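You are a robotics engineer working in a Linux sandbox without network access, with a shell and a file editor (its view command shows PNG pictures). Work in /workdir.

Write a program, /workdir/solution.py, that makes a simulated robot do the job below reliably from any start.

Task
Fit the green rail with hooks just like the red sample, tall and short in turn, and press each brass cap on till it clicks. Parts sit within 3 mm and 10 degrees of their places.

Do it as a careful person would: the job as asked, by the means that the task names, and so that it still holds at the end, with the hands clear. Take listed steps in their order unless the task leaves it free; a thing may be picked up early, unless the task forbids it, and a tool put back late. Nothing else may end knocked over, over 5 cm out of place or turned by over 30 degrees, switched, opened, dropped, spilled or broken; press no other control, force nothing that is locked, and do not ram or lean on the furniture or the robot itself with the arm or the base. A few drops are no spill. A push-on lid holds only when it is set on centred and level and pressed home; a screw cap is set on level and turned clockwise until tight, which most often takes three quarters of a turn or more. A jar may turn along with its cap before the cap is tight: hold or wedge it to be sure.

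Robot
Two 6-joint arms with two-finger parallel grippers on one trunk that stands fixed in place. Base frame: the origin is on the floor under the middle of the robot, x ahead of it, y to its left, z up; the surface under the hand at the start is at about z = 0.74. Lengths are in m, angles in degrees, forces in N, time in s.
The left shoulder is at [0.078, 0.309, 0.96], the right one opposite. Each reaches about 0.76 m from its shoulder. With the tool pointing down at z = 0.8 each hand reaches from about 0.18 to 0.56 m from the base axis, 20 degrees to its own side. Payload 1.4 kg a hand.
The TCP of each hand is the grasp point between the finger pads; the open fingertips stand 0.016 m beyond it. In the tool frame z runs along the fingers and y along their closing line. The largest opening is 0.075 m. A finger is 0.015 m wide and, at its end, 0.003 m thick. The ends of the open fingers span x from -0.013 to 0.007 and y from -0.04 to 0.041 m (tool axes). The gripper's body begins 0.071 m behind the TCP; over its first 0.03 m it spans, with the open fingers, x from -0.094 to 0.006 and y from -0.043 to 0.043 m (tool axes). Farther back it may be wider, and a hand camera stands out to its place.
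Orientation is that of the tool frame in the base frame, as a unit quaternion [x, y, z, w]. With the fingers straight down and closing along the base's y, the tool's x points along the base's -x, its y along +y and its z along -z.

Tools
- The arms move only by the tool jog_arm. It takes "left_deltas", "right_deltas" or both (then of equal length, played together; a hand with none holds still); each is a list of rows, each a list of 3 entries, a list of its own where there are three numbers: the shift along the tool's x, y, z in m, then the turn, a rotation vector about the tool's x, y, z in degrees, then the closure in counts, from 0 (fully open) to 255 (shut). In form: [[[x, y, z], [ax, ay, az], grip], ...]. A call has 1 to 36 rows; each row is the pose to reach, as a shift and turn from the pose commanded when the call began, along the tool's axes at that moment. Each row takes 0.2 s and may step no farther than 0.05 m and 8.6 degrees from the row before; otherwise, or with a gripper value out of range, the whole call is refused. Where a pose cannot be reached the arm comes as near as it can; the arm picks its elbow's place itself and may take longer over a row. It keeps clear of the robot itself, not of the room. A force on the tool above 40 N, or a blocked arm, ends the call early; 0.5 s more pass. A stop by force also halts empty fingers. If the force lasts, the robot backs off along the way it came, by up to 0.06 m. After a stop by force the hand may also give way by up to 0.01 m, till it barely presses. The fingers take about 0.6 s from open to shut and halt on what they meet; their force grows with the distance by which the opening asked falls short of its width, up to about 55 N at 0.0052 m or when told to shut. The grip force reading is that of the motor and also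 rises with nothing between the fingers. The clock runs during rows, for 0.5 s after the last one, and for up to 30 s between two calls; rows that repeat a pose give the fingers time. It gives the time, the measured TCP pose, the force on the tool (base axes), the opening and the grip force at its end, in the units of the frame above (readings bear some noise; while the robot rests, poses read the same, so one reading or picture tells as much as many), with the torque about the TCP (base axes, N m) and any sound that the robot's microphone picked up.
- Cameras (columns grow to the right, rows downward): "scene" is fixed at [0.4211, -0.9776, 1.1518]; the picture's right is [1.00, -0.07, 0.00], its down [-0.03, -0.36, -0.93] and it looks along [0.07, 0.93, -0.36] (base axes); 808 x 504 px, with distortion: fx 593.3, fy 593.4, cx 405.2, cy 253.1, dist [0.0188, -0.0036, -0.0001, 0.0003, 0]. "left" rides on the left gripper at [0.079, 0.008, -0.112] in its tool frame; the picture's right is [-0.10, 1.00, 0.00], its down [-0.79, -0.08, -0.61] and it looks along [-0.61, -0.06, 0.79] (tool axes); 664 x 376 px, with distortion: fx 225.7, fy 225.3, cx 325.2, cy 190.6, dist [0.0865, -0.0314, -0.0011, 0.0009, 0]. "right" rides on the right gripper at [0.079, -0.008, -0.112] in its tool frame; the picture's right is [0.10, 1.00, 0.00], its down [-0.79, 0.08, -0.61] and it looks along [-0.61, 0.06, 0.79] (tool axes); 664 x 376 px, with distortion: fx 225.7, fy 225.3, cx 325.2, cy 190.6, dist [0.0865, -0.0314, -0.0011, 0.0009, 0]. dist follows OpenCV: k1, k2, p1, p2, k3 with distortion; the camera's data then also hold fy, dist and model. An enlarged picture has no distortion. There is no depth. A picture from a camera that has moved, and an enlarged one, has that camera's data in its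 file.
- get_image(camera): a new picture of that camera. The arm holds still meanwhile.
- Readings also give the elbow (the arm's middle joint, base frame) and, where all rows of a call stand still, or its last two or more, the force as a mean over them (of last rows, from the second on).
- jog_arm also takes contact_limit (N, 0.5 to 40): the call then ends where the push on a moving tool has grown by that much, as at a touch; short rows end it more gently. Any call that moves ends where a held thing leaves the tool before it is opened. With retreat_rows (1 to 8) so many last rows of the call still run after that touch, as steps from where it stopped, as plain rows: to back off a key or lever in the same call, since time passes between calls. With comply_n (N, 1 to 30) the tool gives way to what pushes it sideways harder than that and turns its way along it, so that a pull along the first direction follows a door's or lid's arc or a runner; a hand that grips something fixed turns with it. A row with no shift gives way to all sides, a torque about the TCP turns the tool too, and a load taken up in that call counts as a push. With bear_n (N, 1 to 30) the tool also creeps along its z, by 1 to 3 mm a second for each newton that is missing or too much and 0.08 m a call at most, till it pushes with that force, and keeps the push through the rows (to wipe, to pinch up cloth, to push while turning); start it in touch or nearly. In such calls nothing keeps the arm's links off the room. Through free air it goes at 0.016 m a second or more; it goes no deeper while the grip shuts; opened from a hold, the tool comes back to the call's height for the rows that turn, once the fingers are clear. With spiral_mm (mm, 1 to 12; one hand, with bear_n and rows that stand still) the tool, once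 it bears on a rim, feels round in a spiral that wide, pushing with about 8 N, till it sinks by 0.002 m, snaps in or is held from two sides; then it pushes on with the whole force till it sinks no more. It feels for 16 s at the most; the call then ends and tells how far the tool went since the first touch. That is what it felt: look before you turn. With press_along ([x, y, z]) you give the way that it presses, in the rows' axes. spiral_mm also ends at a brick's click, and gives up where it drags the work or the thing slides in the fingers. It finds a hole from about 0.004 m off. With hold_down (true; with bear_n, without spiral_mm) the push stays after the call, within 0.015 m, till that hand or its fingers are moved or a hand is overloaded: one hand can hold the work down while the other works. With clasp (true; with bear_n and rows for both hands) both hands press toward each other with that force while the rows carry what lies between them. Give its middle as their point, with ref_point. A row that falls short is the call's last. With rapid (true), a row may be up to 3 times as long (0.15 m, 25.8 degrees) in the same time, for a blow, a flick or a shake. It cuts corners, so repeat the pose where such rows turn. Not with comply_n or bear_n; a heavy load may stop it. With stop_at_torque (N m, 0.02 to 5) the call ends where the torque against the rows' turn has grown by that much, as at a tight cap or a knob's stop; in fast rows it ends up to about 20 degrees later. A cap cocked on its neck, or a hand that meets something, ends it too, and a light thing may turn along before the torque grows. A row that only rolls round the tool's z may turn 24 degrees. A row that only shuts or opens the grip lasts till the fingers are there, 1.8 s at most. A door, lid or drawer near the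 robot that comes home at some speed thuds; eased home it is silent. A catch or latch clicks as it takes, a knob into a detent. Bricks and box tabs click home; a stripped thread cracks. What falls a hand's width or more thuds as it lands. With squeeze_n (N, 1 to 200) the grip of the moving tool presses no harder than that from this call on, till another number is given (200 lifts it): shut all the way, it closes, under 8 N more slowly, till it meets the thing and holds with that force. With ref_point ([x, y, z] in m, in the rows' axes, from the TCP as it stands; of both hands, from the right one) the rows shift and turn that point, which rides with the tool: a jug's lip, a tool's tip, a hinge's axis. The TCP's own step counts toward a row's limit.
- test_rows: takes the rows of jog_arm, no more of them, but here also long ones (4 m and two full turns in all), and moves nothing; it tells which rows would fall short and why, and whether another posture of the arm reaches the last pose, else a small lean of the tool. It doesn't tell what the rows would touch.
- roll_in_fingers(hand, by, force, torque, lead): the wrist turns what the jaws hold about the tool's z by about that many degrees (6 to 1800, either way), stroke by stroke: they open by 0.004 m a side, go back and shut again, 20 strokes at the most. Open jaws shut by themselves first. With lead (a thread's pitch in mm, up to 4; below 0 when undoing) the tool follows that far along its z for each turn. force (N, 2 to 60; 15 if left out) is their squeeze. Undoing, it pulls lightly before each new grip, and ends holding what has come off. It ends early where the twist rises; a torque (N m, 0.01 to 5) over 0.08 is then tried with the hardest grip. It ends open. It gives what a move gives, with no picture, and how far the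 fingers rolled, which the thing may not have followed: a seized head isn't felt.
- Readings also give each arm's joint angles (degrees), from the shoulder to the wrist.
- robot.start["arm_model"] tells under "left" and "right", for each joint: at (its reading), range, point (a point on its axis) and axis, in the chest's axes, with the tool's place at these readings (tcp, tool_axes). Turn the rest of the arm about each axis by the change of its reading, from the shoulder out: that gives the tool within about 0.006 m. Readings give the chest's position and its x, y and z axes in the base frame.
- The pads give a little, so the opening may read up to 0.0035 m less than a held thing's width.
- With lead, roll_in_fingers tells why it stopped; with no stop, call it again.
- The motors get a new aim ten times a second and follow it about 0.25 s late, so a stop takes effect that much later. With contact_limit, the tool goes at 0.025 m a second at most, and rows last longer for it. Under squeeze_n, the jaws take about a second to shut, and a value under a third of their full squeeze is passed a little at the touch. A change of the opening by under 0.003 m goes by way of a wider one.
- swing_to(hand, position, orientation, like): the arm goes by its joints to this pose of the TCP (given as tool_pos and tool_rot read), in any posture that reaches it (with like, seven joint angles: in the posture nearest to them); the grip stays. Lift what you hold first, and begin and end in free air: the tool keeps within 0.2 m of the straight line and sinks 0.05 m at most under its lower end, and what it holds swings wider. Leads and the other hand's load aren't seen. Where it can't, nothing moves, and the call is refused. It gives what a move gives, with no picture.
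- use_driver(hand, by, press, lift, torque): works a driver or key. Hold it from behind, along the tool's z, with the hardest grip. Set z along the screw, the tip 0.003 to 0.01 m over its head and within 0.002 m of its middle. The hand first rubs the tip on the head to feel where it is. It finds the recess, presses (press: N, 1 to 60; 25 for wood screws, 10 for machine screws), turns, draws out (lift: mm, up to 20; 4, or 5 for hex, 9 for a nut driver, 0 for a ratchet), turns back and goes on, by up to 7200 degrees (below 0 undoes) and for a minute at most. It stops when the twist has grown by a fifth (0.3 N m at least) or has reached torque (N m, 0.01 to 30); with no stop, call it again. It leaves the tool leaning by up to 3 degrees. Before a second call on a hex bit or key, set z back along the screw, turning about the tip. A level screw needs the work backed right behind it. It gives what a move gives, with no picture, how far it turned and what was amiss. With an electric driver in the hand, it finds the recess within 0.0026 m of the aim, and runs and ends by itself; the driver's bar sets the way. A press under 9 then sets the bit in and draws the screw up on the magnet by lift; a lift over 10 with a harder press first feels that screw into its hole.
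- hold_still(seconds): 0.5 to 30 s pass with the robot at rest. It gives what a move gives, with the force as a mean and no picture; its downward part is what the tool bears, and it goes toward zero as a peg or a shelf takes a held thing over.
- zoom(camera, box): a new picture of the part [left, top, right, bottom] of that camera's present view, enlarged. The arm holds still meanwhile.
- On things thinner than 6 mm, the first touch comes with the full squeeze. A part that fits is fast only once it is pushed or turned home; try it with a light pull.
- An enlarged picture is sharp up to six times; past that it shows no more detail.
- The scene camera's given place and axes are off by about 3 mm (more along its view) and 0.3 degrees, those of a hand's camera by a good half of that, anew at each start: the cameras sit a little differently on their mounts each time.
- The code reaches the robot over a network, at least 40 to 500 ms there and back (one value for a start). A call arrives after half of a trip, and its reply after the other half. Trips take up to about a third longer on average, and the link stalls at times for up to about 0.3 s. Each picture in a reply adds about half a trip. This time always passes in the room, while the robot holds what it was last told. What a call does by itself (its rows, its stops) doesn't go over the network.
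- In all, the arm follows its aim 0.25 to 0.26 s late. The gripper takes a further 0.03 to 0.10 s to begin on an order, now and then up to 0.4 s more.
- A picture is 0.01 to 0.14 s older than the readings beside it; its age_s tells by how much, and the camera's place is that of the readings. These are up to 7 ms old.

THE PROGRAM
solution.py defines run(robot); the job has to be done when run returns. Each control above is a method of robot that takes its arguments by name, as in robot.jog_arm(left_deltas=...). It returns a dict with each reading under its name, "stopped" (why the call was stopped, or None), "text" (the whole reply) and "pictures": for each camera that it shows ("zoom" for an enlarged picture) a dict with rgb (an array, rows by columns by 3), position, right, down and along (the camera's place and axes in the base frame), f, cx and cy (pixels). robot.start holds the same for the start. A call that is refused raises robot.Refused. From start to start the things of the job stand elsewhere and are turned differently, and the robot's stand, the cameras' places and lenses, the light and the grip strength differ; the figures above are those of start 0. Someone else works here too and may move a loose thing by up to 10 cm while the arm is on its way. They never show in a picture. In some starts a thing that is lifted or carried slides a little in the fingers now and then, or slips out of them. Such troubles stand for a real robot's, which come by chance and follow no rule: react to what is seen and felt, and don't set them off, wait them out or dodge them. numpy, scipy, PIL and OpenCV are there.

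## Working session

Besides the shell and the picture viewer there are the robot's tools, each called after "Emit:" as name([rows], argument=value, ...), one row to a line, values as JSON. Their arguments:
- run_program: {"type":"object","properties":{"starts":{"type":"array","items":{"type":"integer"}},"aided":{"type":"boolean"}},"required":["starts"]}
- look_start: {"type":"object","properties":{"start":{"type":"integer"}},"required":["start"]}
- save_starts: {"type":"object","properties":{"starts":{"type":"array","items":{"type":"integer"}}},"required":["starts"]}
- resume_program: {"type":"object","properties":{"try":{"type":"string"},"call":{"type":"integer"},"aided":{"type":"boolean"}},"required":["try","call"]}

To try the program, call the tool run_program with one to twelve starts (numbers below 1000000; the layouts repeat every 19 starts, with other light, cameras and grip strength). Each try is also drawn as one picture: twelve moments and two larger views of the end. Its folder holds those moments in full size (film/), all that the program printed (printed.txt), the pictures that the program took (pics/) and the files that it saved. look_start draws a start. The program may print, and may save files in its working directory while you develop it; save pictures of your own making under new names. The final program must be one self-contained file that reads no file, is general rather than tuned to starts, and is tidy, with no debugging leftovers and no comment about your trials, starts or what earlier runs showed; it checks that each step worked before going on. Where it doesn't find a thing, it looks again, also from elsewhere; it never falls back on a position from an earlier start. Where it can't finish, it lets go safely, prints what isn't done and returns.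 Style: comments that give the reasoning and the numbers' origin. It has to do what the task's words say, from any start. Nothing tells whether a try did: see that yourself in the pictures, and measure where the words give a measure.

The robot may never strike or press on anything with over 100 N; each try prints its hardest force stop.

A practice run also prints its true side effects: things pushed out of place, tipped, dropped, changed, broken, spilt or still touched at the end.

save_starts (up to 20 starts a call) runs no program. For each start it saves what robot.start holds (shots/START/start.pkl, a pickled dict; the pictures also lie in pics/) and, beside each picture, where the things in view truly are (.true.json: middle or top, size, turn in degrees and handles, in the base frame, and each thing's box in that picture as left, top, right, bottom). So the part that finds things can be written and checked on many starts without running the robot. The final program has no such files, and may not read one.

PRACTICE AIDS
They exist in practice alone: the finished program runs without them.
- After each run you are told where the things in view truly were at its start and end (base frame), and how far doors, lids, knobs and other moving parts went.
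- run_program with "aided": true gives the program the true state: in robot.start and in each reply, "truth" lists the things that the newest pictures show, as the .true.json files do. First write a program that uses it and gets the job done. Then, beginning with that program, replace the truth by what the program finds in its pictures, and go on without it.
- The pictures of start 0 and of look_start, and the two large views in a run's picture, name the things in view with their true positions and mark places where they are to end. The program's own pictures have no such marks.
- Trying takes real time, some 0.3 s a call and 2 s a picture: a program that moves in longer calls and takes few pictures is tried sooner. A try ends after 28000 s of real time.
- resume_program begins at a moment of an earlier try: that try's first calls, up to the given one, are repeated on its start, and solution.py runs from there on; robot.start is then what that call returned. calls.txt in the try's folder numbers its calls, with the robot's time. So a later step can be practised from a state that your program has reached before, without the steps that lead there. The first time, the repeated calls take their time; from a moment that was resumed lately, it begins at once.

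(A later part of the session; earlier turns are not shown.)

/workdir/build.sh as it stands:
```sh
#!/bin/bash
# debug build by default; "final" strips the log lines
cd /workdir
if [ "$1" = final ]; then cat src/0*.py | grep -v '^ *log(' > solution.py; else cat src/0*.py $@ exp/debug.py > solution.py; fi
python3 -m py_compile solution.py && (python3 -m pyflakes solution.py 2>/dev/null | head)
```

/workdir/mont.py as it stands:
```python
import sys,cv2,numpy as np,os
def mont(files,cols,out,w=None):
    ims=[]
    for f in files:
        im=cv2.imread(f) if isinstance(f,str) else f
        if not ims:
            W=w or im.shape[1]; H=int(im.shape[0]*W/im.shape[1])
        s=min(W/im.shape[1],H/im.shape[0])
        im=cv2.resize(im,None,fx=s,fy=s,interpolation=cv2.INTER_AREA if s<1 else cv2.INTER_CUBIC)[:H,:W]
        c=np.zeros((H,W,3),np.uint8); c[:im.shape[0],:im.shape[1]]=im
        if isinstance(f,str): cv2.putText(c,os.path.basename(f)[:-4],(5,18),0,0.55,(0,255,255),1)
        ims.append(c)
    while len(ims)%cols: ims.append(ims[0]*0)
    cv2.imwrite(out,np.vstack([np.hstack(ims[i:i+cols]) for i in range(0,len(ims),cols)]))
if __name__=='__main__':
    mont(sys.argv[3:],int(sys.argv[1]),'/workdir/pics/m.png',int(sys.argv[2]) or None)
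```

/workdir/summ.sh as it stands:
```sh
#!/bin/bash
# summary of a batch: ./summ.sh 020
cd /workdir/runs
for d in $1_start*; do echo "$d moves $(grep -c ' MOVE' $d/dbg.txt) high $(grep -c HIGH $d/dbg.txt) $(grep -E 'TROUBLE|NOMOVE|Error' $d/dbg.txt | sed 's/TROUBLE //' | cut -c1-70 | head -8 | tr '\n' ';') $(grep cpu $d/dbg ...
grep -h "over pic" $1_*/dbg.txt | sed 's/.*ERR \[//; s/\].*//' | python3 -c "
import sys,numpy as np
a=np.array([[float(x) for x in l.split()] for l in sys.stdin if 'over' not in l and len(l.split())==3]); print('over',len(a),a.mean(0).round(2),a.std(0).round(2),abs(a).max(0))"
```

Emit:
run_program(starts=[1010,1019,1020,1021,1022,1023,1024,1025,1026,1027], aided=true)

```text
start 1010: the program ran to its end; ended at 1234 s after 675 calls; force stops 0; side effects: none; picture: runs/030_start1010/film.png
truly, at the start (base frame, m): tall wire hook middle [0.538, -0.004, 0.777], turned -4.0 degrees; short wire hook middle [0.427, -0.386, 0.766], turned -56.0 degrees; tall wire hook middle [0.593, -0.369, 0.777], turned -84.0 degrees; short wire hook middle [0.616, 0.127, 0.766], turned -14.0 degrees; tall wire hook middle [0.6, 0.026, 0.777], turned -2.0 degrees; brass dome cap middle [0.354, 0.12, 0.747], turned -23.0 degrees; brass dome cap middle [0.374, 0.119, 0.749], turned 112.0 degrees; brass dome cap middle [0.516, 0.117, 0.759], turned -48.0 degrees; brass dome cap middle [0.377, -0.242, 0.747], turned 120.0 degrees; brass dome cap middle [0.469, -0.331, 0.759], turned 170.0 degrees; green rail middle [0.453, -0.1, 0.763], turned -90.0 degrees; hook rail job board middle [0.671, -0.1, 0.786], turned -90.0 degrees
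truly, at the end (base frame, m): tall wire hook middle [0.454, -0.1, 0.789], turned -90.0 degrees; short wire hook middle [0.454, -0.184, 0.778], turned -90.0 degrees; tall wire hook middle [0.454, -0.268, 0.789], turned -93.0 degrees; short wire hook middle [0.456, -0.016, 0.778], turned -90.0 degrees; tall wire hook middle [0.455, 0.068, 0.789], turned -90.0 degrees; brass dome cap middle [0.467, -0.1, 0.774], turned 136.0 degrees; brass dome cap middle [0.467, -0.016, 0.774], turned 59.0 degrees; brass dome cap middle [0.467, 0.068, 0.774], turned -50.0 degrees; brass dome cap middle [0.467, -0.184, 0.774], turned 121.0 degrees; brass dome cap middle [0.467, -0.268, 0.774], turned -160.0 degrees; green rail middle [0.453, -0.1, 0.763], turned -90.0 degrees
Trying again: the tall hook has slid in the fingers.

start 1019: the program ran to its end; ended at 1360 s after 751 calls; force stops 0; side effects: none; picture: runs/030_start1019/film.png
truly, at the start (base frame, m): tall wire hook middle [0.554, 0.342, 0.777], turned 45.0 degrees; short wire hook middle [0.413, -0.294, 0.766], turned -138.0 degrees; tall wire hook middle [0.364, -0.175, 0.765], turned 84.0 degrees; short wire hook middle [0.527, 0.3, 0.766], turned 89.0 degrees; tall wire hook middle [0.349, 0.22, 0.76], turned -111.0 degrees; brass dome cap middle [0.641, 0.102, 0.759], turned 30.0 degrees; brass dome cap middle [0.355, -0.243, 0.747], turned -7.0 degrees; brass dome cap middle [0.541, -0.366, 0.759], turned -136.0 degrees; brass dome cap middle [0.638, -0.121, 0.759], turned -10.0 degrees; brass dome cap middle [0.559, 0.011, 0.759], turned 50.0 degrees; green rail middle [0.453, -0.05, 0.763], turned -90.0 degrees; hook rail job board middle [0.671, -0.05, 0.786], turned -90.0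 degrees
truly, at the end (base frame, m): tall wire hook middle [0.455, 0.118, 0.789], turned -90.0 degrees; short wire hook middle [0.454, -0.134, 0.778], turned -89.0 degrees; tall wire hook middle [0.456, -0.218, 0.789], turned -90.0 degrees; short wire hook middle [0.454, 0.034, 0.778], turned -91.0 degrees; tall wire hook middle [0.455, -0.05, 0.789], turned -90.0 degrees; brass dome cap middle [0.468, 0.034, 0.774], turned 36.0 degrees; brass dome cap middle [0.468, -0.134, 0.774], turned -8.0 degrees; brass dome cap middle [0.468, -0.218, 0.774], turned -126.0 degrees; brass dome cap middle [0.468, -0.05, 0.774], turned -31.0 degrees; brass dome cap middle [0.468, 0.118, 0.774], turned 67.0 degrees
Trying again: the tall hook has slid in the fingers.

start 1020: the program ran to its end; ended at 1299 s after 699 calls; force stops 0; side effects: none; picture: runs/030_start1020/film.png
truly, at the start (base frame, m): tall wire hook middle [0.636, 0.097, 0.777], turned -124.0 degrees; short wire hook middle [0.388, -0.144, 0.754], turned -2.0 degrees; tall wire hook middle [0.524, -0.101, 0.777], turned -26.0 degrees; short wire hook middle [0.514, 0.199, 0.766], turned 101.0 degrees; tall wire hook middle [0.458, 0.098, 0.777], turned 162.0 degrees; brass dome cap middle [0.375, 0.014, 0.747], turned -170.0 degrees; brass dome cap middle [0.455, 0.232, 0.759], turned -129.0 degrees; brass dome cap middle [0.377, 0.162, 0.747], turned 14.0 degrees; brass dome cap middle [0.371, -0.305, 0.747], turned -49.0 degrees; brass dome cap middle [0.554, -0.215, 0.759], turned -129.0 degrees; green rail middle [0.453, -0.15, 0.763], turned -90.0 degrees
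truly, at the end (base frame, m): tall wire hook middle [0.455, -0.15, 0.789], turned -90.0 degrees; short wire hook middle [0.456, -0.235, 0.778], turned -90.0 degrees; tall wire hook middle [0.456, -0.318, 0.789], turned -90.0 degrees; short wire hook middle [0.455, -0.067, 0.778], turned -91.0 degrees; tall wire hook middle [0.456, 0.018, 0.789], turned -89.0 degrees; brass dome cap middle [0.468, -0.234, 0.774], turned -170.0 degrees; brass dome cap middle [0.468, 0.018, 0.774], turned -153.0 degrees; brass dome cap middle [0.468, -0.15, 0.774], turned 117.0 degrees; brass dome cap middle [0.468, -0.066, 0.774], turned -73.0 degrees; brass dome cap middle [0.468, -0.318, 0.774], turned -132.0 degrees; green rail middle [0.454, -0.15, 0.763], turned -90.0 degrees

start 1021: the program ran to its end; ended at 1095 s after 628 calls; force stops 0; side effects: none; picture: runs/030_start1021/film.png
truly, at the start (base frame, m): tall wire hook middle [0.455, 0.416, 0.777], turned 159.0 degrees; short wire hook middle [0.605, -0.186, 0.766], turned 155.0 degrees; tall wire hook middle [0.356, -0.228, 0.747], turned -150.0 degrees; short wire hook middle [0.538, 0.409, 0.766], turned 39.0 degrees; tall wire hook middle [0.552, 0.097, 0.777], turned -98.0 degrees; brass dome cap middle [0.625, -0.044, 0.759], turned 93.0 degrees; brass dome cap middle [0.61, 0.217, 0.759], turned 144.0 degrees; brass dome cap middle [0.387, 0.127, 0.747], turned -29.0 degrees; brass dome cap middle [0.457, -0.286, 0.759], turned 66.0 degrees; brass dome cap middle [0.461, -0.229, 0.759], turned 87.0 degrees; green rail middle [0.453, 0.05, 0.763], turned -90.0 degrees; hook rail job board middle [0.671, 0.05, 0.786], turned -90.0 degrees
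truly, at the end (base frame, m): tall wire hook middle [0.456, 0.217, 0.789], turned -89.0 degrees; short wire hook middle [0.456, -0.035, 0.778], turned -92.0 degrees; tall wire hook middle [0.456, -0.118, 0.789], turned -90.0 degrees; short wire hook middle [0.456, 0.133, 0.778], turned -89.0 degrees; tall wire hook middle [0.456, 0.049, 0.789], turned -90.0 degrees; brass dome cap middle [0.468, 0.05, 0.774], turned 72.0 degrees; brass dome cap middle [0.467, 0.218, 0.774], turned 142.0 degrees; brass dome cap middle [0.468, 0.134, 0.774], turned -57.0 degrees; brass dome cap middle [0.468, -0.118, 0.774], turned -5.0 degrees; brass dome cap middle [0.468, -0.034, 0.774], turned 106.0 degrees

start 1022: the program ran to its end; ended at 1432 s after 721 calls; force stops 0; side effects: none; picture: runs/030_start1022/film.png
truly, at the start (base frame, m): tall wire hook middle [0.546, 0.09, 0.777], turned -150.0 degrees; short wire hook middle [0.441, -0.286, 0.766], turned -4.0 degrees; tall wire hook middle [0.618, -0.283, 0.777], turned 14.0 degrees; short wire hook middle [0.474, 0.269, 0.766], turned 58.0 degrees; tall wire hook middle [0.59, 0.247, 0.777], turned 151.0 degrees; brass dome cap middle [0.588, -0.179, 0.759], turned 116.0 degrees; brass dome cap middle [0.39, -0.019, 0.752], turned -29.0 degrees; brass dome cap middle [0.61, 0.022, 0.759], turned -19.0 degrees; brass dome cap middle [0.374, -0.298, 0.747], turned 102.0 degrees; brass dome cap middle [0.363, 0.08, 0.747], turned -165.0 degrees; green rail middle [0.453, -0.05, 0.763], turned -90.0 degrees; hook rail job board middle [0.671, -0.05, 0.786], turned -90.0 degrees
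truly, at the end (base frame, m): tall wire hook middle [0.456, -0.05, 0.789], turned -89.0 degrees; short wire hook middle [0.455, -0.133, 0.778], turned -90.0 degrees; tall wire hook middle [0.455, -0.217, 0.789], turned -91.0 degrees; short wire hook middle [0.454, 0.034, 0.778], turned -89.0 degrees; tall wire hook middle [0.456, 0.117, 0.789], turned -90.0 degrees; brass dome cap middle [0.468, -0.218, 0.774], turned 116.0 degrees; brass dome cap middle [0.467, 0.034, 0.774], turned 161.0 degrees; brass dome cap middle [0.467, -0.134, 0.774], turned -4.0 degrees; brass dome cap middle [0.467, 0.118, 0.774], turned -117.0 degrees; brass dome cap middle [0.467, -0.05, 0.774], turned 125.0 degrees

start 1023: the program ran to its end; ended at 1357 s after 698 calls; force stops 0; side effects: none; picture: runs/030_start1023/film.png
truly, at the start (base frame, m): tall wire hook middle [0.523, 0.158, 0.777], turned 174.0 degrees; short wire hook middle [0.486, -0.353, 0.766], turned 130.0 degrees; tall wire hook middle [0.541, -0.04, 0.777], turned 34.0 degrees; short wire hook middle [0.628, 0.164, 0.766], turned 44.0 degrees; tall wire hook middle [0.571, 0.083, 0.777], turned -16.0 degrees; brass dome cap middle [0.459, 0.205, 0.759], turned -83.0 degrees; brass dome cap middle [0.376, 0.242, 0.747], turned -85.0 degrees; brass dome cap middle [0.378, 0.166, 0.747], turned -53.0 degrees; brass dome cap middle [0.372, -0.298, 0.747], turned -13.0 degrees; brass dome cap middle [0.572, -0.193, 0.759], turned -57.0 degrees; green rail middle [0.453, -0.05, 0.763], turned -90.0 degrees
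truly, at the end (base frame, m): tall wire hook middle [0.456, 0.117, 0.789], turned -89.0 degrees; short wire hook middle [0.454, -0.135, 0.778], turned -90.0 degrees; tall wire hook middle [0.455, -0.219, 0.789], turned -91.0 degrees; short wire hook middle [0.456, 0.033, 0.778], turned -90.0 degrees; tall wire hook middle [0.456, -0.051, 0.789], turned -90.0 degrees; brass dome cap middle [0.467, -0.051, 0.774], turned -134.0 degrees; brass dome cap middle [0.467, 0.033, 0.774], turned -123.0 degrees; brass dome cap middle [0.467, -0.135, 0.774], turned -114.0 degrees; brass dome cap middle [0.467, 0.117, 0.774], turned 154.0 degrees; brass dome cap middle [0.467, -0.219, 0.774], turned -82.0 degrees

start 1024: the program ran to its end; ended at 1120 s after 637 calls; force stops 0; side effects: none; picture: runs/030_start1024/film.png
truly, at the start (base frame, m): tall wire hook middle [0.537, 0.164, 0.777], turned -23.0 degrees; short wire hook middle [0.687, -0.125, 0.766], turned -7.0 degrees; tall wire hook middle [0.467, -0.416, 0.777], turned -173.0 degrees; short wire hook middle [0.574, 0.012, 0.766], turned 41.0 degrees; tall wire hook middle [0.493, 0.231, 0.777], turned 75.0 degrees; brass dome cap middle [0.426, 0.01, 0.747], turned -139.0 degrees; brass dome cap middle [0.643, -0.254, 0.759], turned 103.0 degrees; brass dome cap middle [0.647, 0.018, 0.759], turned 29.0 degrees; brass dome cap middle [0.438, -0.229, 0.747], turned -9.0 degrees; brass dome cap middle [0.576, -0.388, 0.759], turned 70.0 degrees; green rail middle [0.503, -0.15, 0.763], turned -90.0 degrees
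truly, at the end (base frame, m): tall wire hook middle [0.505, 0.017, 0.789], turned -90.0 degrees; short wire hook middle [0.505, -0.234, 0.778], turned -90.0 degrees; tall wire hook middle [0.504, -0.318, 0.789], turned -90.0 degrees; short wire hook middle [0.504, -0.067, 0.778], turned -89.0 degrees; tall wire hook middle [0.505, -0.15, 0.789], turned -91.0 degrees; brass dome cap middle [0.517, -0.066, 0.774], turned 131.0 degrees; brass dome cap middle [0.517, -0.234, 0.774], turned 103.0 degrees; brass dome cap middle [0.517, 0.018, 0.774], turned 19.0 degrees; brass dome cap middle [0.517, -0.15, 0.774], turned -10.0 degrees; brass dome cap middle [0.517, -0.318, 0.774], turned 80.0 degrees; green rail middle [0.503, -0.15, 0.763], turned -90.0 degrees

start 1025: the program ran to its end; ended at 1396 s after 680 calls; force stops 0; side effects: none; picture: runs/030_start1025/film.png
truly, at the start (base frame, m): tall wire hook middle [0.357, 0.29, 0.747], turned -70.0 degrees; short wire hook middle [0.394, -0.362, 0.766], turned 92.0 degrees; tall wire hook middle [0.369, -0.32, 0.757], turned 177.0 degrees; short wire hook middle [0.575, 0.31, 0.766], turned 38.0 degrees; tall wire hook middle [0.566, 0.04, 0.777], turned -131.0 degrees; brass dome cap middle [0.566, -0.135, 0.759], turned 175.0 degrees; brass dome cap middle [0.47, 0.3, 0.759], turned 149.0 degrees; brass dome cap middle [0.516, -0.344, 0.759], turned -168.0 degrees; brass dome cap middle [0.646, -0.154, 0.759], turned -177.0 degrees; brass dome cap middle [0.355, -0.299, 0.747], turned -42.0 degrees
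truly, at the end (base frame, m): tall wire hook middle [0.456, 0.119, 0.789], turned -90.0 degrees; short wire hook middle [0.455, -0.134, 0.778], turned -91.0 degrees; tall wire hook middle [0.456, -0.217, 0.789], turned -91.0 degrees; short wire hook middle [0.456, 0.035, 0.778], turned -88.0 degrees; tall wire hook middle [0.456, -0.05, 0.789], turned -90.0 degrees; brass dome cap middle [0.468, -0.05, 0.774], turned 145.0 degrees; brass dome cap middle [0.467, 0.118, 0.774], turned 159.0 degrees; brass dome cap middle [0.468, -0.218, 0.774], turned -166.0 degrees; brass dome cap middle [0.468, 0.034, 0.774], turned -178.0 degrees; brass dome cap middle [0.468, -0.134, 0.774], turned -3.0 degrees

start 1026: the program ran to its end; ended at 1373 s after 670 calls; force stops 0; side effects: none; picture: runs/030_start1026/film.png
truly, at the start (base frame, m): tall wire hook middle [0.348, -0.156, 0.765], turned 30.0 degrees; short wire hook middle [0.594, -0.3, 0.766], turned 76.0 degrees; tall wire hook middle [0.511, -0.355, 0.777], turned -32.0 degrees; short wire hook middle [0.617, -0.124, 0.766], turned -176.0 degrees; tall wire hook middle [0.522, 0.206, 0.777], turned -43.0 degrees; brass dome cap middle [0.372, -0.026, 0.747], turned -95.0 degrees; brass dome cap middle [0.455, 0.208, 0.759], turned -177.0 degrees; brass dome cap middle [0.625, 0.141, 0.759], turned -8.0 degrees; brass dome cap middle [0.509, -0.051, 0.759], turned -120.0 degrees; brass dome cap middle [0.519, -0.497, 0.759], turned 110.0 degrees; green rail middle [0.453, -0.15, 0.763], turned -90.0 degrees; hook rail job board middle [0.671, -0.15, 0.786], turned -90.0 degrees
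truly, at the end (base frame, m): tall wire hook middle [0.456, -0.151, 0.789], turned -91.0 degrees; short wire hook middle [0.456, -0.067, 0.778], turned -91.0 degrees; tall wire hook middle [0.456, -0.318, 0.789], turned -90.0 degrees; short wire hook middle [0.456, -0.234, 0.778], turned -91.0 degrees; tall wire hook middle [0.456, 0.018, 0.789], turned -91.0 degrees; brass dome cap middle [0.468, -0.15, 0.774], turned -72.0 degrees; brass dome cap middle [0.468, 0.018, 0.774], turned 133.0 degrees; brass dome cap middle [0.468, -0.066, 0.774], turned 3.0 degrees; brass dome cap middle [0.468, -0.234, 0.774], turned -120.0 degrees; brass dome cap middle [0.468, -0.318, 0.774], turned 110.0 degrees; green rail middle [0.454, -0.15, 0.763], turned -90.0 degrees
Trying again: stopped in row 6 (right hand): the held thing left the tool; the commanded pose is now the measured one.

start 1027: the program ran to its end; ended at 995 s after 583 calls; force stops 0; side effects: none; picture: runs/030_start1027/film.png
truly, at the start (base frame, m): tall wire hook middle [0.633, 0.075, 0.777], turned 15.0 degrees; short wire hook middle [0.377, -0.144, 0.754], turned 48.0 degrees; tall wire hook middle [0.368, -0.204, 0.765], turned 58.0 degrees; short wire hook middle [0.56, 0.098, 0.766], turned 135.0 degrees; tall wire hook middle [0.465, 0.351, 0.777], turned 6.0 degrees; brass dome cap middle [0.58, -0.103, 0.759], turned 150.0 degrees; brass dome cap middle [0.407, 0.299, 0.759], turned 86.0 degrees; brass dome cap middle [0.527, 0.018, 0.759], turned 106.0 degrees; brass dome cap middle [0.59, -0.355, 0.759], turned -170.0 degrees; brass dome cap middle [0.372, -0.301, 0.747], turned 155.0 degrees; green rail middle [0.453, -0.05, 0.763], turned -90.0 degrees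; hook rail job board middle [0.671, -0.05, 0.786], turned -90.0 degrees
truly, at the end (base frame, m): tall wire hook middle [0.455, -0.051, 0.789], turned -91.0 degrees; short wire hook middle [0.455, -0.135, 0.778], turned -90.0 degrees; tall wire hook middle [0.454, -0.219, 0.789], turned -91.0 degrees; short wire hook middle [0.456, 0.033, 0.778], turned -90.0 degrees; tall wire hook middle [0.455, 0.118, 0.789], turned -90.0 degrees; brass dome cap middle [0.468, -0.05, 0.774], turned 118.0 degrees; brass dome cap middle [0.468, 0.118, 0.774], turned 87.0 degrees; brass dome cap middle [0.468, 0.034, 0.774], turned 114.0 degrees; brass dome cap middle [0.468, -0.218, 0.774], turned 169.0 degrees; brass dome cap middle [0.468, -0.134, 0.774], turned 136.0 degrees
```

```bash
cd /workdir && ./summ.sh 030 | cut -c1-170; ./build.sh final; cp solution.py final_b.py; grep -n "log(" solution.py | grep -v "np.log" ; awk 'length>120' solution.py | wc -l; grep -nE "truth|open\(|pickle|import " solution.py; grep -niE "trial|earlier run|start [0-9]|layout|debug|TODO\b" solution.py | grep "#"; wc -l solution.py
```

```text
030_start1010 moves 14 high 0 [256 567s] the tall hook has slid in the fingers; cpu 64 MB 259
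030_start1019 moves 16 high 0 [228 527s] the tall hook has slid in the fingers; cpu 91 MB 377
030_start1020 moves 14 high 0  cpu 67 MB 266
030_start1021 moves 14 high 0  cpu 70 MB 364
030_start1022 moves 16 high 0  cpu 81 MB 263
030_start1023 moves 15 high 0  cpu 62 MB 258
030_start1024 moves 14 high 0  cpu 56 MB 250
030_start1025 moves 14 high 0  cpu 107 MB 372
030_start1026 moves 15 high 0 [215 534s] stopped in row 6 (right hand): the held thing left the tool; cpu 75 MB 291
030_start1027 moves 13 high 0  cpu 49 MB 264
over 100 [-0.08 -0.14 -0.27] [0.85 0.81 0.9 ] [2.3 2.2 5.2]
191:RAIL_COLOUR = (0.38, -0.35)        # log(G/R) and log(B/G) of the rail's paint under an average cast
0
12:import re
13:from contextlib import suppress
14:from functools import cached_property, lru_cache
15:from itertools import product
17:import cv2
18:import numpy as np
19:from scipy.ndimage import uniform_filter1d
20:from scipy.optimize import linear_sum_assignment
21:from scipy.spatial.distance import cdist
22:from scipy.spatial.transform import Rotation
1997 solution.py
```

Emit:
run_program(starts=[2000,2001,2002,2003,2004,2005,2006,2007,2008,2009])

```text
start 2000: the program ran to its end; ended at 1219 s after 664 calls; force stops 0; side effects: none; picture: runs/031_start2000/film.png
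truly, at the start (base frame, m): tall wire hook middle [0.624, 0.051, 0.777], turned 80.0 degrees; short wire hook middle [0.465, -0.345, 0.766], turned -132.0 degrees; tall wire hook middle [0.536, -0.29, 0.777], turned -48.0 degrees; short wire hook middle [0.635, -0.03, 0.766], turned 89.0 degrees; tall wire hook middle [0.504, 0.284, 0.777], turned 104.0 degrees; brass dome cap middle [0.375, 0.154, 0.747], turned 86.0 degrees; brass dome cap middle [0.371, -0.087, 0.747], turned -20.0 degrees; brass dome cap middle [0.639, -0.226, 0.759], turned 3.0 degrees; brass dome cap middle [0.541, 0.08, 0.759], turned -161.0 degrees; brass dome cap middle [0.595, -0.304, 0.759], turned -166.0 degrees; green rail middle [0.453, -0.05, 0.763], turned -90.0 degrees; hook rail job board middle [0.671, -0.05, 0.786], turned -90.0 degrees
truly, at the end (base frame, m): tall wire hook middle [0.455, -0.05, 0.789], turned -90.0 degrees; short wire hook middle [0.456, -0.133, 0.778], turned -87.0 degrees; tall wire hook middle [0.456, -0.217, 0.789], turned -91.0 degrees; short wire hook middle [0.456, 0.034, 0.778], turned -89.0 degrees; tall wire hook middle [0.455, 0.119, 0.789], turned -90.0 degrees; brass dome cap middle [0.468, 0.034, 0.774], turned 84.0 degrees; brass dome cap middle [0.468, -0.05, 0.774], turned 26.0 degrees; brass dome cap middle [0.468, -0.134, 0.774], turned 3.0 degrees; brass dome cap middle [0.468, 0.118, 0.774], turned -151.0 degrees; brass dome cap middle [0.468, -0.218, 0.774], turned -167.0 degrees

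start 2001: the program ran to its end; ended at 1083 s after 628 calls; force stops 0; side effects: none; picture: runs/031_start2001/film.png
truly, at the start (base frame, m): tall wire hook middle [0.599, 0.133, 0.777], turned 163.0 degrees; short wire hook middle [0.575, -0.148, 0.766], turned 103.0 degrees; tall wire hook middle [0.464, -0.239, 0.777], turned 28.0 degrees; short wire hook middle [0.483, 0.287, 0.766], turned -74.0 degrees; tall wire hook middle [0.536, 0.097, 0.777], turned -21.0 degrees; brass dome cap middle [0.638, 0.065, 0.759], turned 132.0 degrees; brass dome cap middle [0.367, -0.034, 0.747], turned 97.0 degrees; brass dome cap middle [0.608, 0.228, 0.759], turned 174.0 degrees; brass dome cap middle [0.505, -0.309, 0.759], turned -69.0 degrees; brass dome cap middle [0.588, 0.015, 0.759], turned 125.0 degrees; green rail middle [0.453, 0.0, 0.763], turned -90.0 degrees
truly, at the end (base frame, m): tall wire hook middle [0.456, 0.0, 0.789], turned -89.0 degrees; short wire hook middle [0.455, -0.085, 0.778], turned -90.0 degrees; tall wire hook middle [0.454, -0.167, 0.789], turned -91.0 degrees; tall wire hook middle [0.455, 0.167, 0.789], turned -90.0 degrees; brass dome cap middle [0.468, 0.084, 0.774], turned 150.0 degrees; brass dome cap middle [0.468, -0.084, 0.774], turned -33.0 degrees; brass dome cap middle [0.468, 0.168, 0.774], turned 173.0 degrees; brass dome cap middle [0.468, -0.168, 0.774], turned -64.0 degrees; brass dome cap middle [0.468, 0.0, 0.774], turned 156.0 degrees
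Trying again: the cap has been moved.

start 2002: the program ran to its end; ended at 1113 s after 609 calls; force stops 0; side effects: none; picture: runs/031_start2002/film.png
truly, at the start (base frame, m): tall wire hook middle [0.573, 0.103, 0.777], turned -99.0 degrees; short wire hook middle [0.503, -0.263, 0.766], turned 161.0 degrees; tall wire hook middle [0.498, -0.177, 0.777], turned 103.0 degrees; short wire hook middle [0.43, 0.364, 0.766], turned 115.0 degrees; tall wire hook middle [0.514, 0.216, 0.777], turned -55.0 degrees; brass dome cap middle [0.615, 0.156, 0.759], turned 149.0 degrees; brass dome cap middle [0.385, 0.029, 0.747], turned -139.0 degrees; brass dome cap middle [0.583, 0.262, 0.759], turned -80.0 degrees; brass dome cap middle [0.588, -0.277, 0.759], turned 115.0 degrees; brass dome cap middle [0.618, -0.015, 0.759], turned 63.0 degrees; green rail middle [0.453, 0.05, 0.763], turned -90.0 degrees; hook rail job board middle [0.671, 0.05, 0.786], turned -90.0 degrees
truly, at the end (base frame, m): tall wire hook middle [0.455, 0.049, 0.789], turned -90.0 degrees; short wire hook middle [0.455, -0.035, 0.778], turned -91.0 degrees; tall wire hook middle [0.454, -0.118, 0.789], turned -90.0 degrees; short wire hook middle [0.455, 0.133, 0.778], turned -89.0 degrees; tall wire hook middle [0.455, 0.217, 0.789], turned -90.0 degrees; brass dome cap middle [0.468, 0.134, 0.774], turned 150.0 degrees; brass dome cap middle [0.468, 0.05, 0.774], turned -140.0 degrees; brass dome cap middle [0.468, 0.218, 0.774], turned -71.0 degrees; brass dome cap middle [0.468, -0.118, 0.774], turned 115.0 degrees; brass dome cap middle [0.468, -0.034, 0.774], turned 109.0 degrees

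start 2003: the program ran to its end; ended at 1240 s after 656 calls; force stops 0; side effects: none; picture: runs/031_start2003/film.png
truly, at the start (base frame, m): tall wire hook middle [0.494, 0.293, 0.777], turned -177.0 degrees; short wire hook middle [0.541, -0.373, 0.766], turned 35.0 degrees; tall wire hook middle [0.358, -0.332, 0.765], turned 42.0 degrees; short wire hook middle [0.638, -0.055, 0.766], turned -10.0 degrees; tall wire hook middle [0.491, 0.197, 0.777], turned 85.0 degrees; brass dome cap middle [0.412, 0.267, 0.759], turned -45.0 degrees; brass dome cap middle [0.608, 0.325, 0.759], turned -114.0 degrees; brass dome cap middle [0.519, -0.138, 0.759], turned 58.0 degrees; brass dome cap middle [0.387, 0.003, 0.747], turned -43.0 degrees; brass dome cap middle [0.483, -0.277, 0.759], turned -164.0 degrees
truly, at the end (base frame, m): tall wire hook middle [0.456, 0.118, 0.789], turned -90.0 degrees; short wire hook middle [0.454, -0.133, 0.778], turned -90.0 degrees; tall wire hook middle [0.456, -0.217, 0.789], turned -91.0 degrees; short wire hook middle [0.456, 0.034, 0.778], turned -89.0 degrees; tall wire hook middle [0.456, -0.05, 0.789], turned -90.0 degrees; brass dome cap middle [0.467, 0.118, 0.774], turned -15.0 degrees; brass dome cap middle [0.467, 0.034, 0.774], turned -116.0 degrees; brass dome cap middle [0.467, -0.134, 0.774], turned 58.0 degrees; brass dome cap middle [0.467, -0.05, 0.774], turned -36.0 degrees; brass dome cap middle [0.468, -0.218, 0.774], turned -113.0 degrees
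Trying again: stopped in row 9 (left hand): the held thing left the tool; the commanded pose is now the measured one.
Trying again: a part has slipped out of the fingers.
Trying again: stopped in row 1 (left hand): the held thing left the tool; the commanded pose is now the measured one.

start 2004: the program ran to its end; ended at 1128 s after 662 calls; force stops 0; side effects: none; picture: runs/031_start2004/film.png
truly, at the start (base frame, m): tall wire hook middle [0.345, -0.111, 0.747], turned 3.0 degrees; short wire hook middle [0.358, -0.199, 0.754], turned -40.0 degrees; tall wire hook middle [0.52, -0.222, 0.777], turned 107.0 degrees; short wire hook middle [0.407, 0.227, 0.766], turned -180.0 degrees; tall wire hook middle [0.446, 0.223, 0.777], turned -40.0 degrees; brass dome cap middle [0.636, 0.058, 0.759], turned -48.0 degrees; brass dome cap middle [0.512, -0.315, 0.759], turned -97.0 degrees; brass dome cap middle [0.555, -0.351, 0.759], turned -34.0 degrees; brass dome cap middle [0.575, 0.171, 0.759], turned 85.0 degrees; brass dome cap middle [0.588, -0.054, 0.759], turned 1.0 degrees; green rail middle [0.453, -0.05, 0.763], turned -90.0 degrees
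truly, at the end (base frame, m): tall wire hook middle [0.454, -0.05, 0.789], turned -90.0 degrees; short wire hook middle [0.456, -0.133, 0.778], turned -90.0 degrees; tall wire hook middle [0.455, -0.217, 0.789], turned -90.0 degrees; short wire hook middle [0.456, 0.035, 0.778], turned -90.0 degrees; tall wire hook middle [0.456, 0.118, 0.789], turned -90.0 degrees; brass dome cap middle [0.468, 0.034, 0.774], turned -129.0 degrees; brass dome cap middle [0.468, -0.134, 0.774], turned -79.0 degrees; brass dome cap middle [0.468, -0.218, 0.774], turned -34.0 degrees; brass dome cap middle [0.468, 0.118, 0.774], turned 114.0 degrees; brass dome cap middle [0.468, -0.05, 0.774], turned -27.0 degrees
Trying again: the short hook has slid in the fingers.

start 2005: the program ran to its end; ended at 1139 s after 683 calls; force stops 0; side effects: none; picture: runs/031_start2005/film.png
truly, at the start (base frame, m): tall wire hook middle [0.375, 0.231, 0.765], turned -89.0 degrees; short wire hook middle [0.641, -0.082, 0.766], turned -13.0 degrees; tall wire hook middle [0.497, -0.355, 0.777], turned 72.0 degrees; short wire hook middle [0.613, 0.282, 0.766], turned -2.0 degrees; tall wire hook middle [0.549, 0.357, 0.777], turned -136.0 degrees; brass dome cap middle [0.51, 0.303, 0.759], turned -104.0 degrees; brass dome cap middle [0.448, 0.256, 0.759], turned -75.0 degrees; brass dome cap middle [0.636, 0.013, 0.759], turned 152.0 degrees; brass dome cap middle [0.367, -0.063, 0.747], turned 77.0 degrees; brass dome cap middle [0.592, -0.112, 0.759], turned 22.0 degrees
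truly, at the end (base frame, m): tall wire hook middle [0.454, 0.117, 0.789], turned -89.0 degrees; short wire hook middle [0.455, -0.134, 0.778], turned -90.0 degrees; tall wire hook middle [0.455, -0.218, 0.789], turned -89.0 degrees; short wire hook middle [0.455, 0.034, 0.778], turned -89.0 degrees; tall wire hook middle [0.454, -0.051, 0.789], turned -89.0 degrees; brass dome cap middle [0.467, 0.118, 0.774], turned -117.0 degrees; brass dome cap middle [0.467, 0.034, 0.774], turned -114.0 degrees; brass dome cap middle [0.467, -0.05, 0.774], turned 57.0 degrees; brass dome cap middle [0.467, -0.134, 0.774], turned 85.0 degrees; brass dome cap middle [0.467, -0.218, 0.774], turned 2.0 degrees
Trying again: the tall hook has slid in the fingers.

start 2006: the program ran to its end; ended at 1064 s after 608 calls; force stops 0; side effects: none; picture: runs/031_start2006/film.png
truly, at the start (base frame, m): tall wire hook middle [0.504, 0.334, 0.777], turned -79.0 degrees; short wire hook middle [0.639, -0.325, 0.766], turned 104.0 degrees; tall wire hook middle [0.475, -0.299, 0.777], turned -100.0 degrees; short wire hook middle [0.427, 0.27, 0.754], turned 34.0 degrees; tall wire hook middle [0.515, 0.386, 0.777], turned 45.0 degrees; brass dome cap middle [0.647, 0.337, 0.759], turned -145.0 degrees; brass dome cap middle [0.573, 0.143, 0.759], turned 28.0 degrees; brass dome cap middle [0.584, -0.239, 0.759], turned -118.0 degrees; brass dome cap middle [0.415, -0.183, 0.747], turned -108.0 degrees; brass dome cap middle [0.416, -0.007, 0.747], turned 35.0 degrees
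truly, at the end (base frame, m): tall wire hook middle [0.504, 0.169, 0.789], turned -90.0 degrees; short wire hook middle [0.506, -0.084, 0.778], turned -90.0 degrees; tall wire hook middle [0.505, -0.169, 0.789], turned -89.0 degrees; short wire hook middle [0.504, 0.084, 0.778], turned -90.0 degrees; tall wire hook middle [0.506, -0.001, 0.789], turned -90.0 degrees; brass dome cap middle [0.518, 0.168, 0.774], turned -140.0 degrees; brass dome cap middle [0.518, 0.084, 0.774], turned 30.0 degrees; brass dome cap middle [0.518, -0.084, 0.774], turned -115.0 degrees; brass dome cap middle [0.518, -0.168, 0.774], turned -103.0 degrees; brass dome cap middle [0.518, 0.0, 0.774], turned 59.0 degrees
Trying again: the cap has been moved.

start 2007: the program ran to its end; ended at 1499 s after 733 calls; force stops 0; side effects: none; picture: runs/031_start2007/film.png
truly, at the start (base frame, m): tall wire hook middle [0.554, 0.342, 0.777], turned 45.0 degrees; short wire hook middle [0.413, -0.294, 0.766], turned -138.0 degrees; tall wire hook middle [0.364, -0.175, 0.765], turned 84.0 degrees; short wire hook middle [0.527, 0.3, 0.766], turned 89.0 degrees; tall wire hook middle [0.349, 0.22, 0.76], turned -111.0 degrees; brass dome cap middle [0.641, 0.102, 0.759], turned 30.0 degrees; brass dome cap middle [0.355, -0.243, 0.747], turned -7.0 degrees; brass dome cap middle [0.541, -0.366, 0.759], turned -136.0 degrees; brass dome cap middle [0.638, -0.121, 0.759], turned -10.0 degrees; brass dome cap middle [0.559, 0.011, 0.759], turned 50.0 degrees; green rail middle [0.453, -0.05, 0.763], turned -90.0 degrees; hook rail job board middle [0.671, -0.05, 0.786], turned -90.0 degrees
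truly, at the end (base frame, m): tall wire hook middle [0.456, -0.051, 0.789], turned -90.0 degrees; short wire hook middle [0.454, -0.134, 0.778], turned -88.0 degrees; tall wire hook middle [0.454, -0.218, 0.789], turned -90.0 degrees; tall wire hook middle [0.455, 0.117, 0.789], turned -91.0 degrees; brass dome cap middle [0.468, 0.034, 0.774], turned 39.0 degrees; brass dome cap middle [0.468, -0.134, 0.774], turned -85.0 degrees; brass dome cap middle [0.468, -0.218, 0.774], turned -135.0 degrees; brass dome cap middle [0.468, -0.05, 0.774], turned -30.0 degrees; brass dome cap middle [0.468, 0.118, 0.774], turned 78.0 degrees
Trying again: stopped in row 6 (left hand): the held thing left the tool; the commanded pose is now the measured one.
Trying again: stopped in row 10 (right hand): the held thing left the tool; the commanded pose is now the measured one.
Trying again: stopped in row 15 (left hand): the held thing left the tool; the commanded pose is now the measured one.
Trying again: the cap has been moved.

start 2008: the program ran to its end; ended at 1415 s after 677 calls; force stops 0; side effects: none; picture: runs/031_start2008/film.png
truly, at the start (base frame, m): tall wire hook middle [0.636, 0.097, 0.777], turned -124.0 degrees; short wire hook middle [0.388, -0.144, 0.754], turned -2.0 degrees; tall wire hook middle [0.524, -0.101, 0.777], turned -26.0 degrees; short wire hook middle [0.514, 0.199, 0.766], turned 101.0 degrees; tall wire hook middle [0.458, 0.098, 0.777], turned 162.0 degrees; brass dome cap middle [0.375, 0.014, 0.747], turned -170.0 degrees; brass dome cap middle [0.455, 0.232, 0.759], turned -129.0 degrees; brass dome cap middle [0.377, 0.162, 0.747], turned 14.0 degrees; brass dome cap middle [0.371, -0.305, 0.747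], turned -49.0 degrees; brass dome cap middle [0.554, -0.215, 0.759], turned -129.0 degrees; green rail middle [0.453, -0.15, 0.763], turned -90.0 degrees; hook rail job board middle [0.671, -0.15, 0.786], turned -90.0 degrees
truly, at the end (base frame, m): tall wire hook middle [0.455, -0.15, 0.789], turned -91.0 degrees; short wire hook middle [0.455, -0.235, 0.778], turned -90.0 degrees; tall wire hook middle [0.456, -0.318, 0.789], turned -90.0 degrees; short wire hook middle [0.456, -0.067, 0.778], turned -90.0 degrees; tall wire hook middle [0.456, 0.017, 0.789], turned -90.0 degrees; brass dome cap middle [0.468, -0.235, 0.774], turned 80.0 degrees; brass dome cap middle [0.468, -0.067, 0.774], turned 162.0 degrees; brass dome cap middle [0.468, -0.151, 0.774], turned 65.0 degrees; brass dome cap middle [0.468, 0.017, 0.774], turned 11.0 degrees; brass dome cap middle [0.468, -0.319, 0.774], turned -133.0 degrees; green rail middle [0.454, -0.151, 0.763], turned -90.0 degrees

start 2009: the program ran to its end; ended at 1099 s after 632 calls; force stops 0; side effects: none; picture: runs/031_start2009/film.png
truly, at the start (base frame, m): tall wire hook middle [0.455, 0.416, 0.777], turned 159.0 degrees; short wire hook middle [0.605, -0.186, 0.766], turned 155.0 degrees; tall wire hook middle [0.356, -0.228, 0.747], turned -150.0 degrees; short wire hook middle [0.538, 0.409, 0.766], turned 39.0 degrees; tall wire hook middle [0.552, 0.097, 0.777], turned -98.0 degrees; brass dome cap middle [0.625, -0.044, 0.759], turned 93.0 degrees; brass dome cap middle [0.61, 0.217, 0.759], turned 144.0 degrees; brass dome cap middle [0.387, 0.127, 0.747], turned -29.0 degrees; brass dome cap middle [0.457, -0.286, 0.759], turned 66.0 degrees; brass dome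 cap middle [0.461, -0.229, 0.759], turned 87.0 degrees; green rail middle [0.453, 0.05, 0.763], turned -90.0 degrees
truly, at the end (base frame, m): tall wire hook middle [0.455, 0.217, 0.789], turned -91.0 degrees; short wire hook middle [0.456, -0.034, 0.778], turned -90.0 degrees; tall wire hook middle [0.455, -0.118, 0.789], turned -90.0 degrees; short wire hook middle [0.454, 0.135, 0.778], turned -89.0 degrees; tall wire hook middle [0.456, 0.049, 0.789], turned -90.0 degrees; brass dome cap middle [0.468, 0.05, 0.774], turned 72.0 degrees; brass dome cap middle [0.468, 0.218, 0.774], turned 153.0 degrees; brass dome cap middle [0.468, 0.134, 0.774], turned -40.0 degrees; brass dome cap middle [0.468, -0.118, 0.774], turned 85.0 degrees; brass dome cap middle [0.468, -0.034, 0.774], turned 169.0 degrees
```

```bash
cd /workdir && python3 mont.py 3 640 $(for s in 2001 2007; do ls runs/031_start$s/pics/*zoom.png | sort -t/ -k4 -n | tail -6 | sed -n '1p;5p;6p'; done); ls runs/031_start2001/film
```

```text
00_0s.png
01_44s.png
02_84s.png
03_111s.png
04_173s.png
05_263s.png
06_367s.png
07_511s.png
08_701s.png
09_819s.png
10_967s.png
11_1083s.png
```

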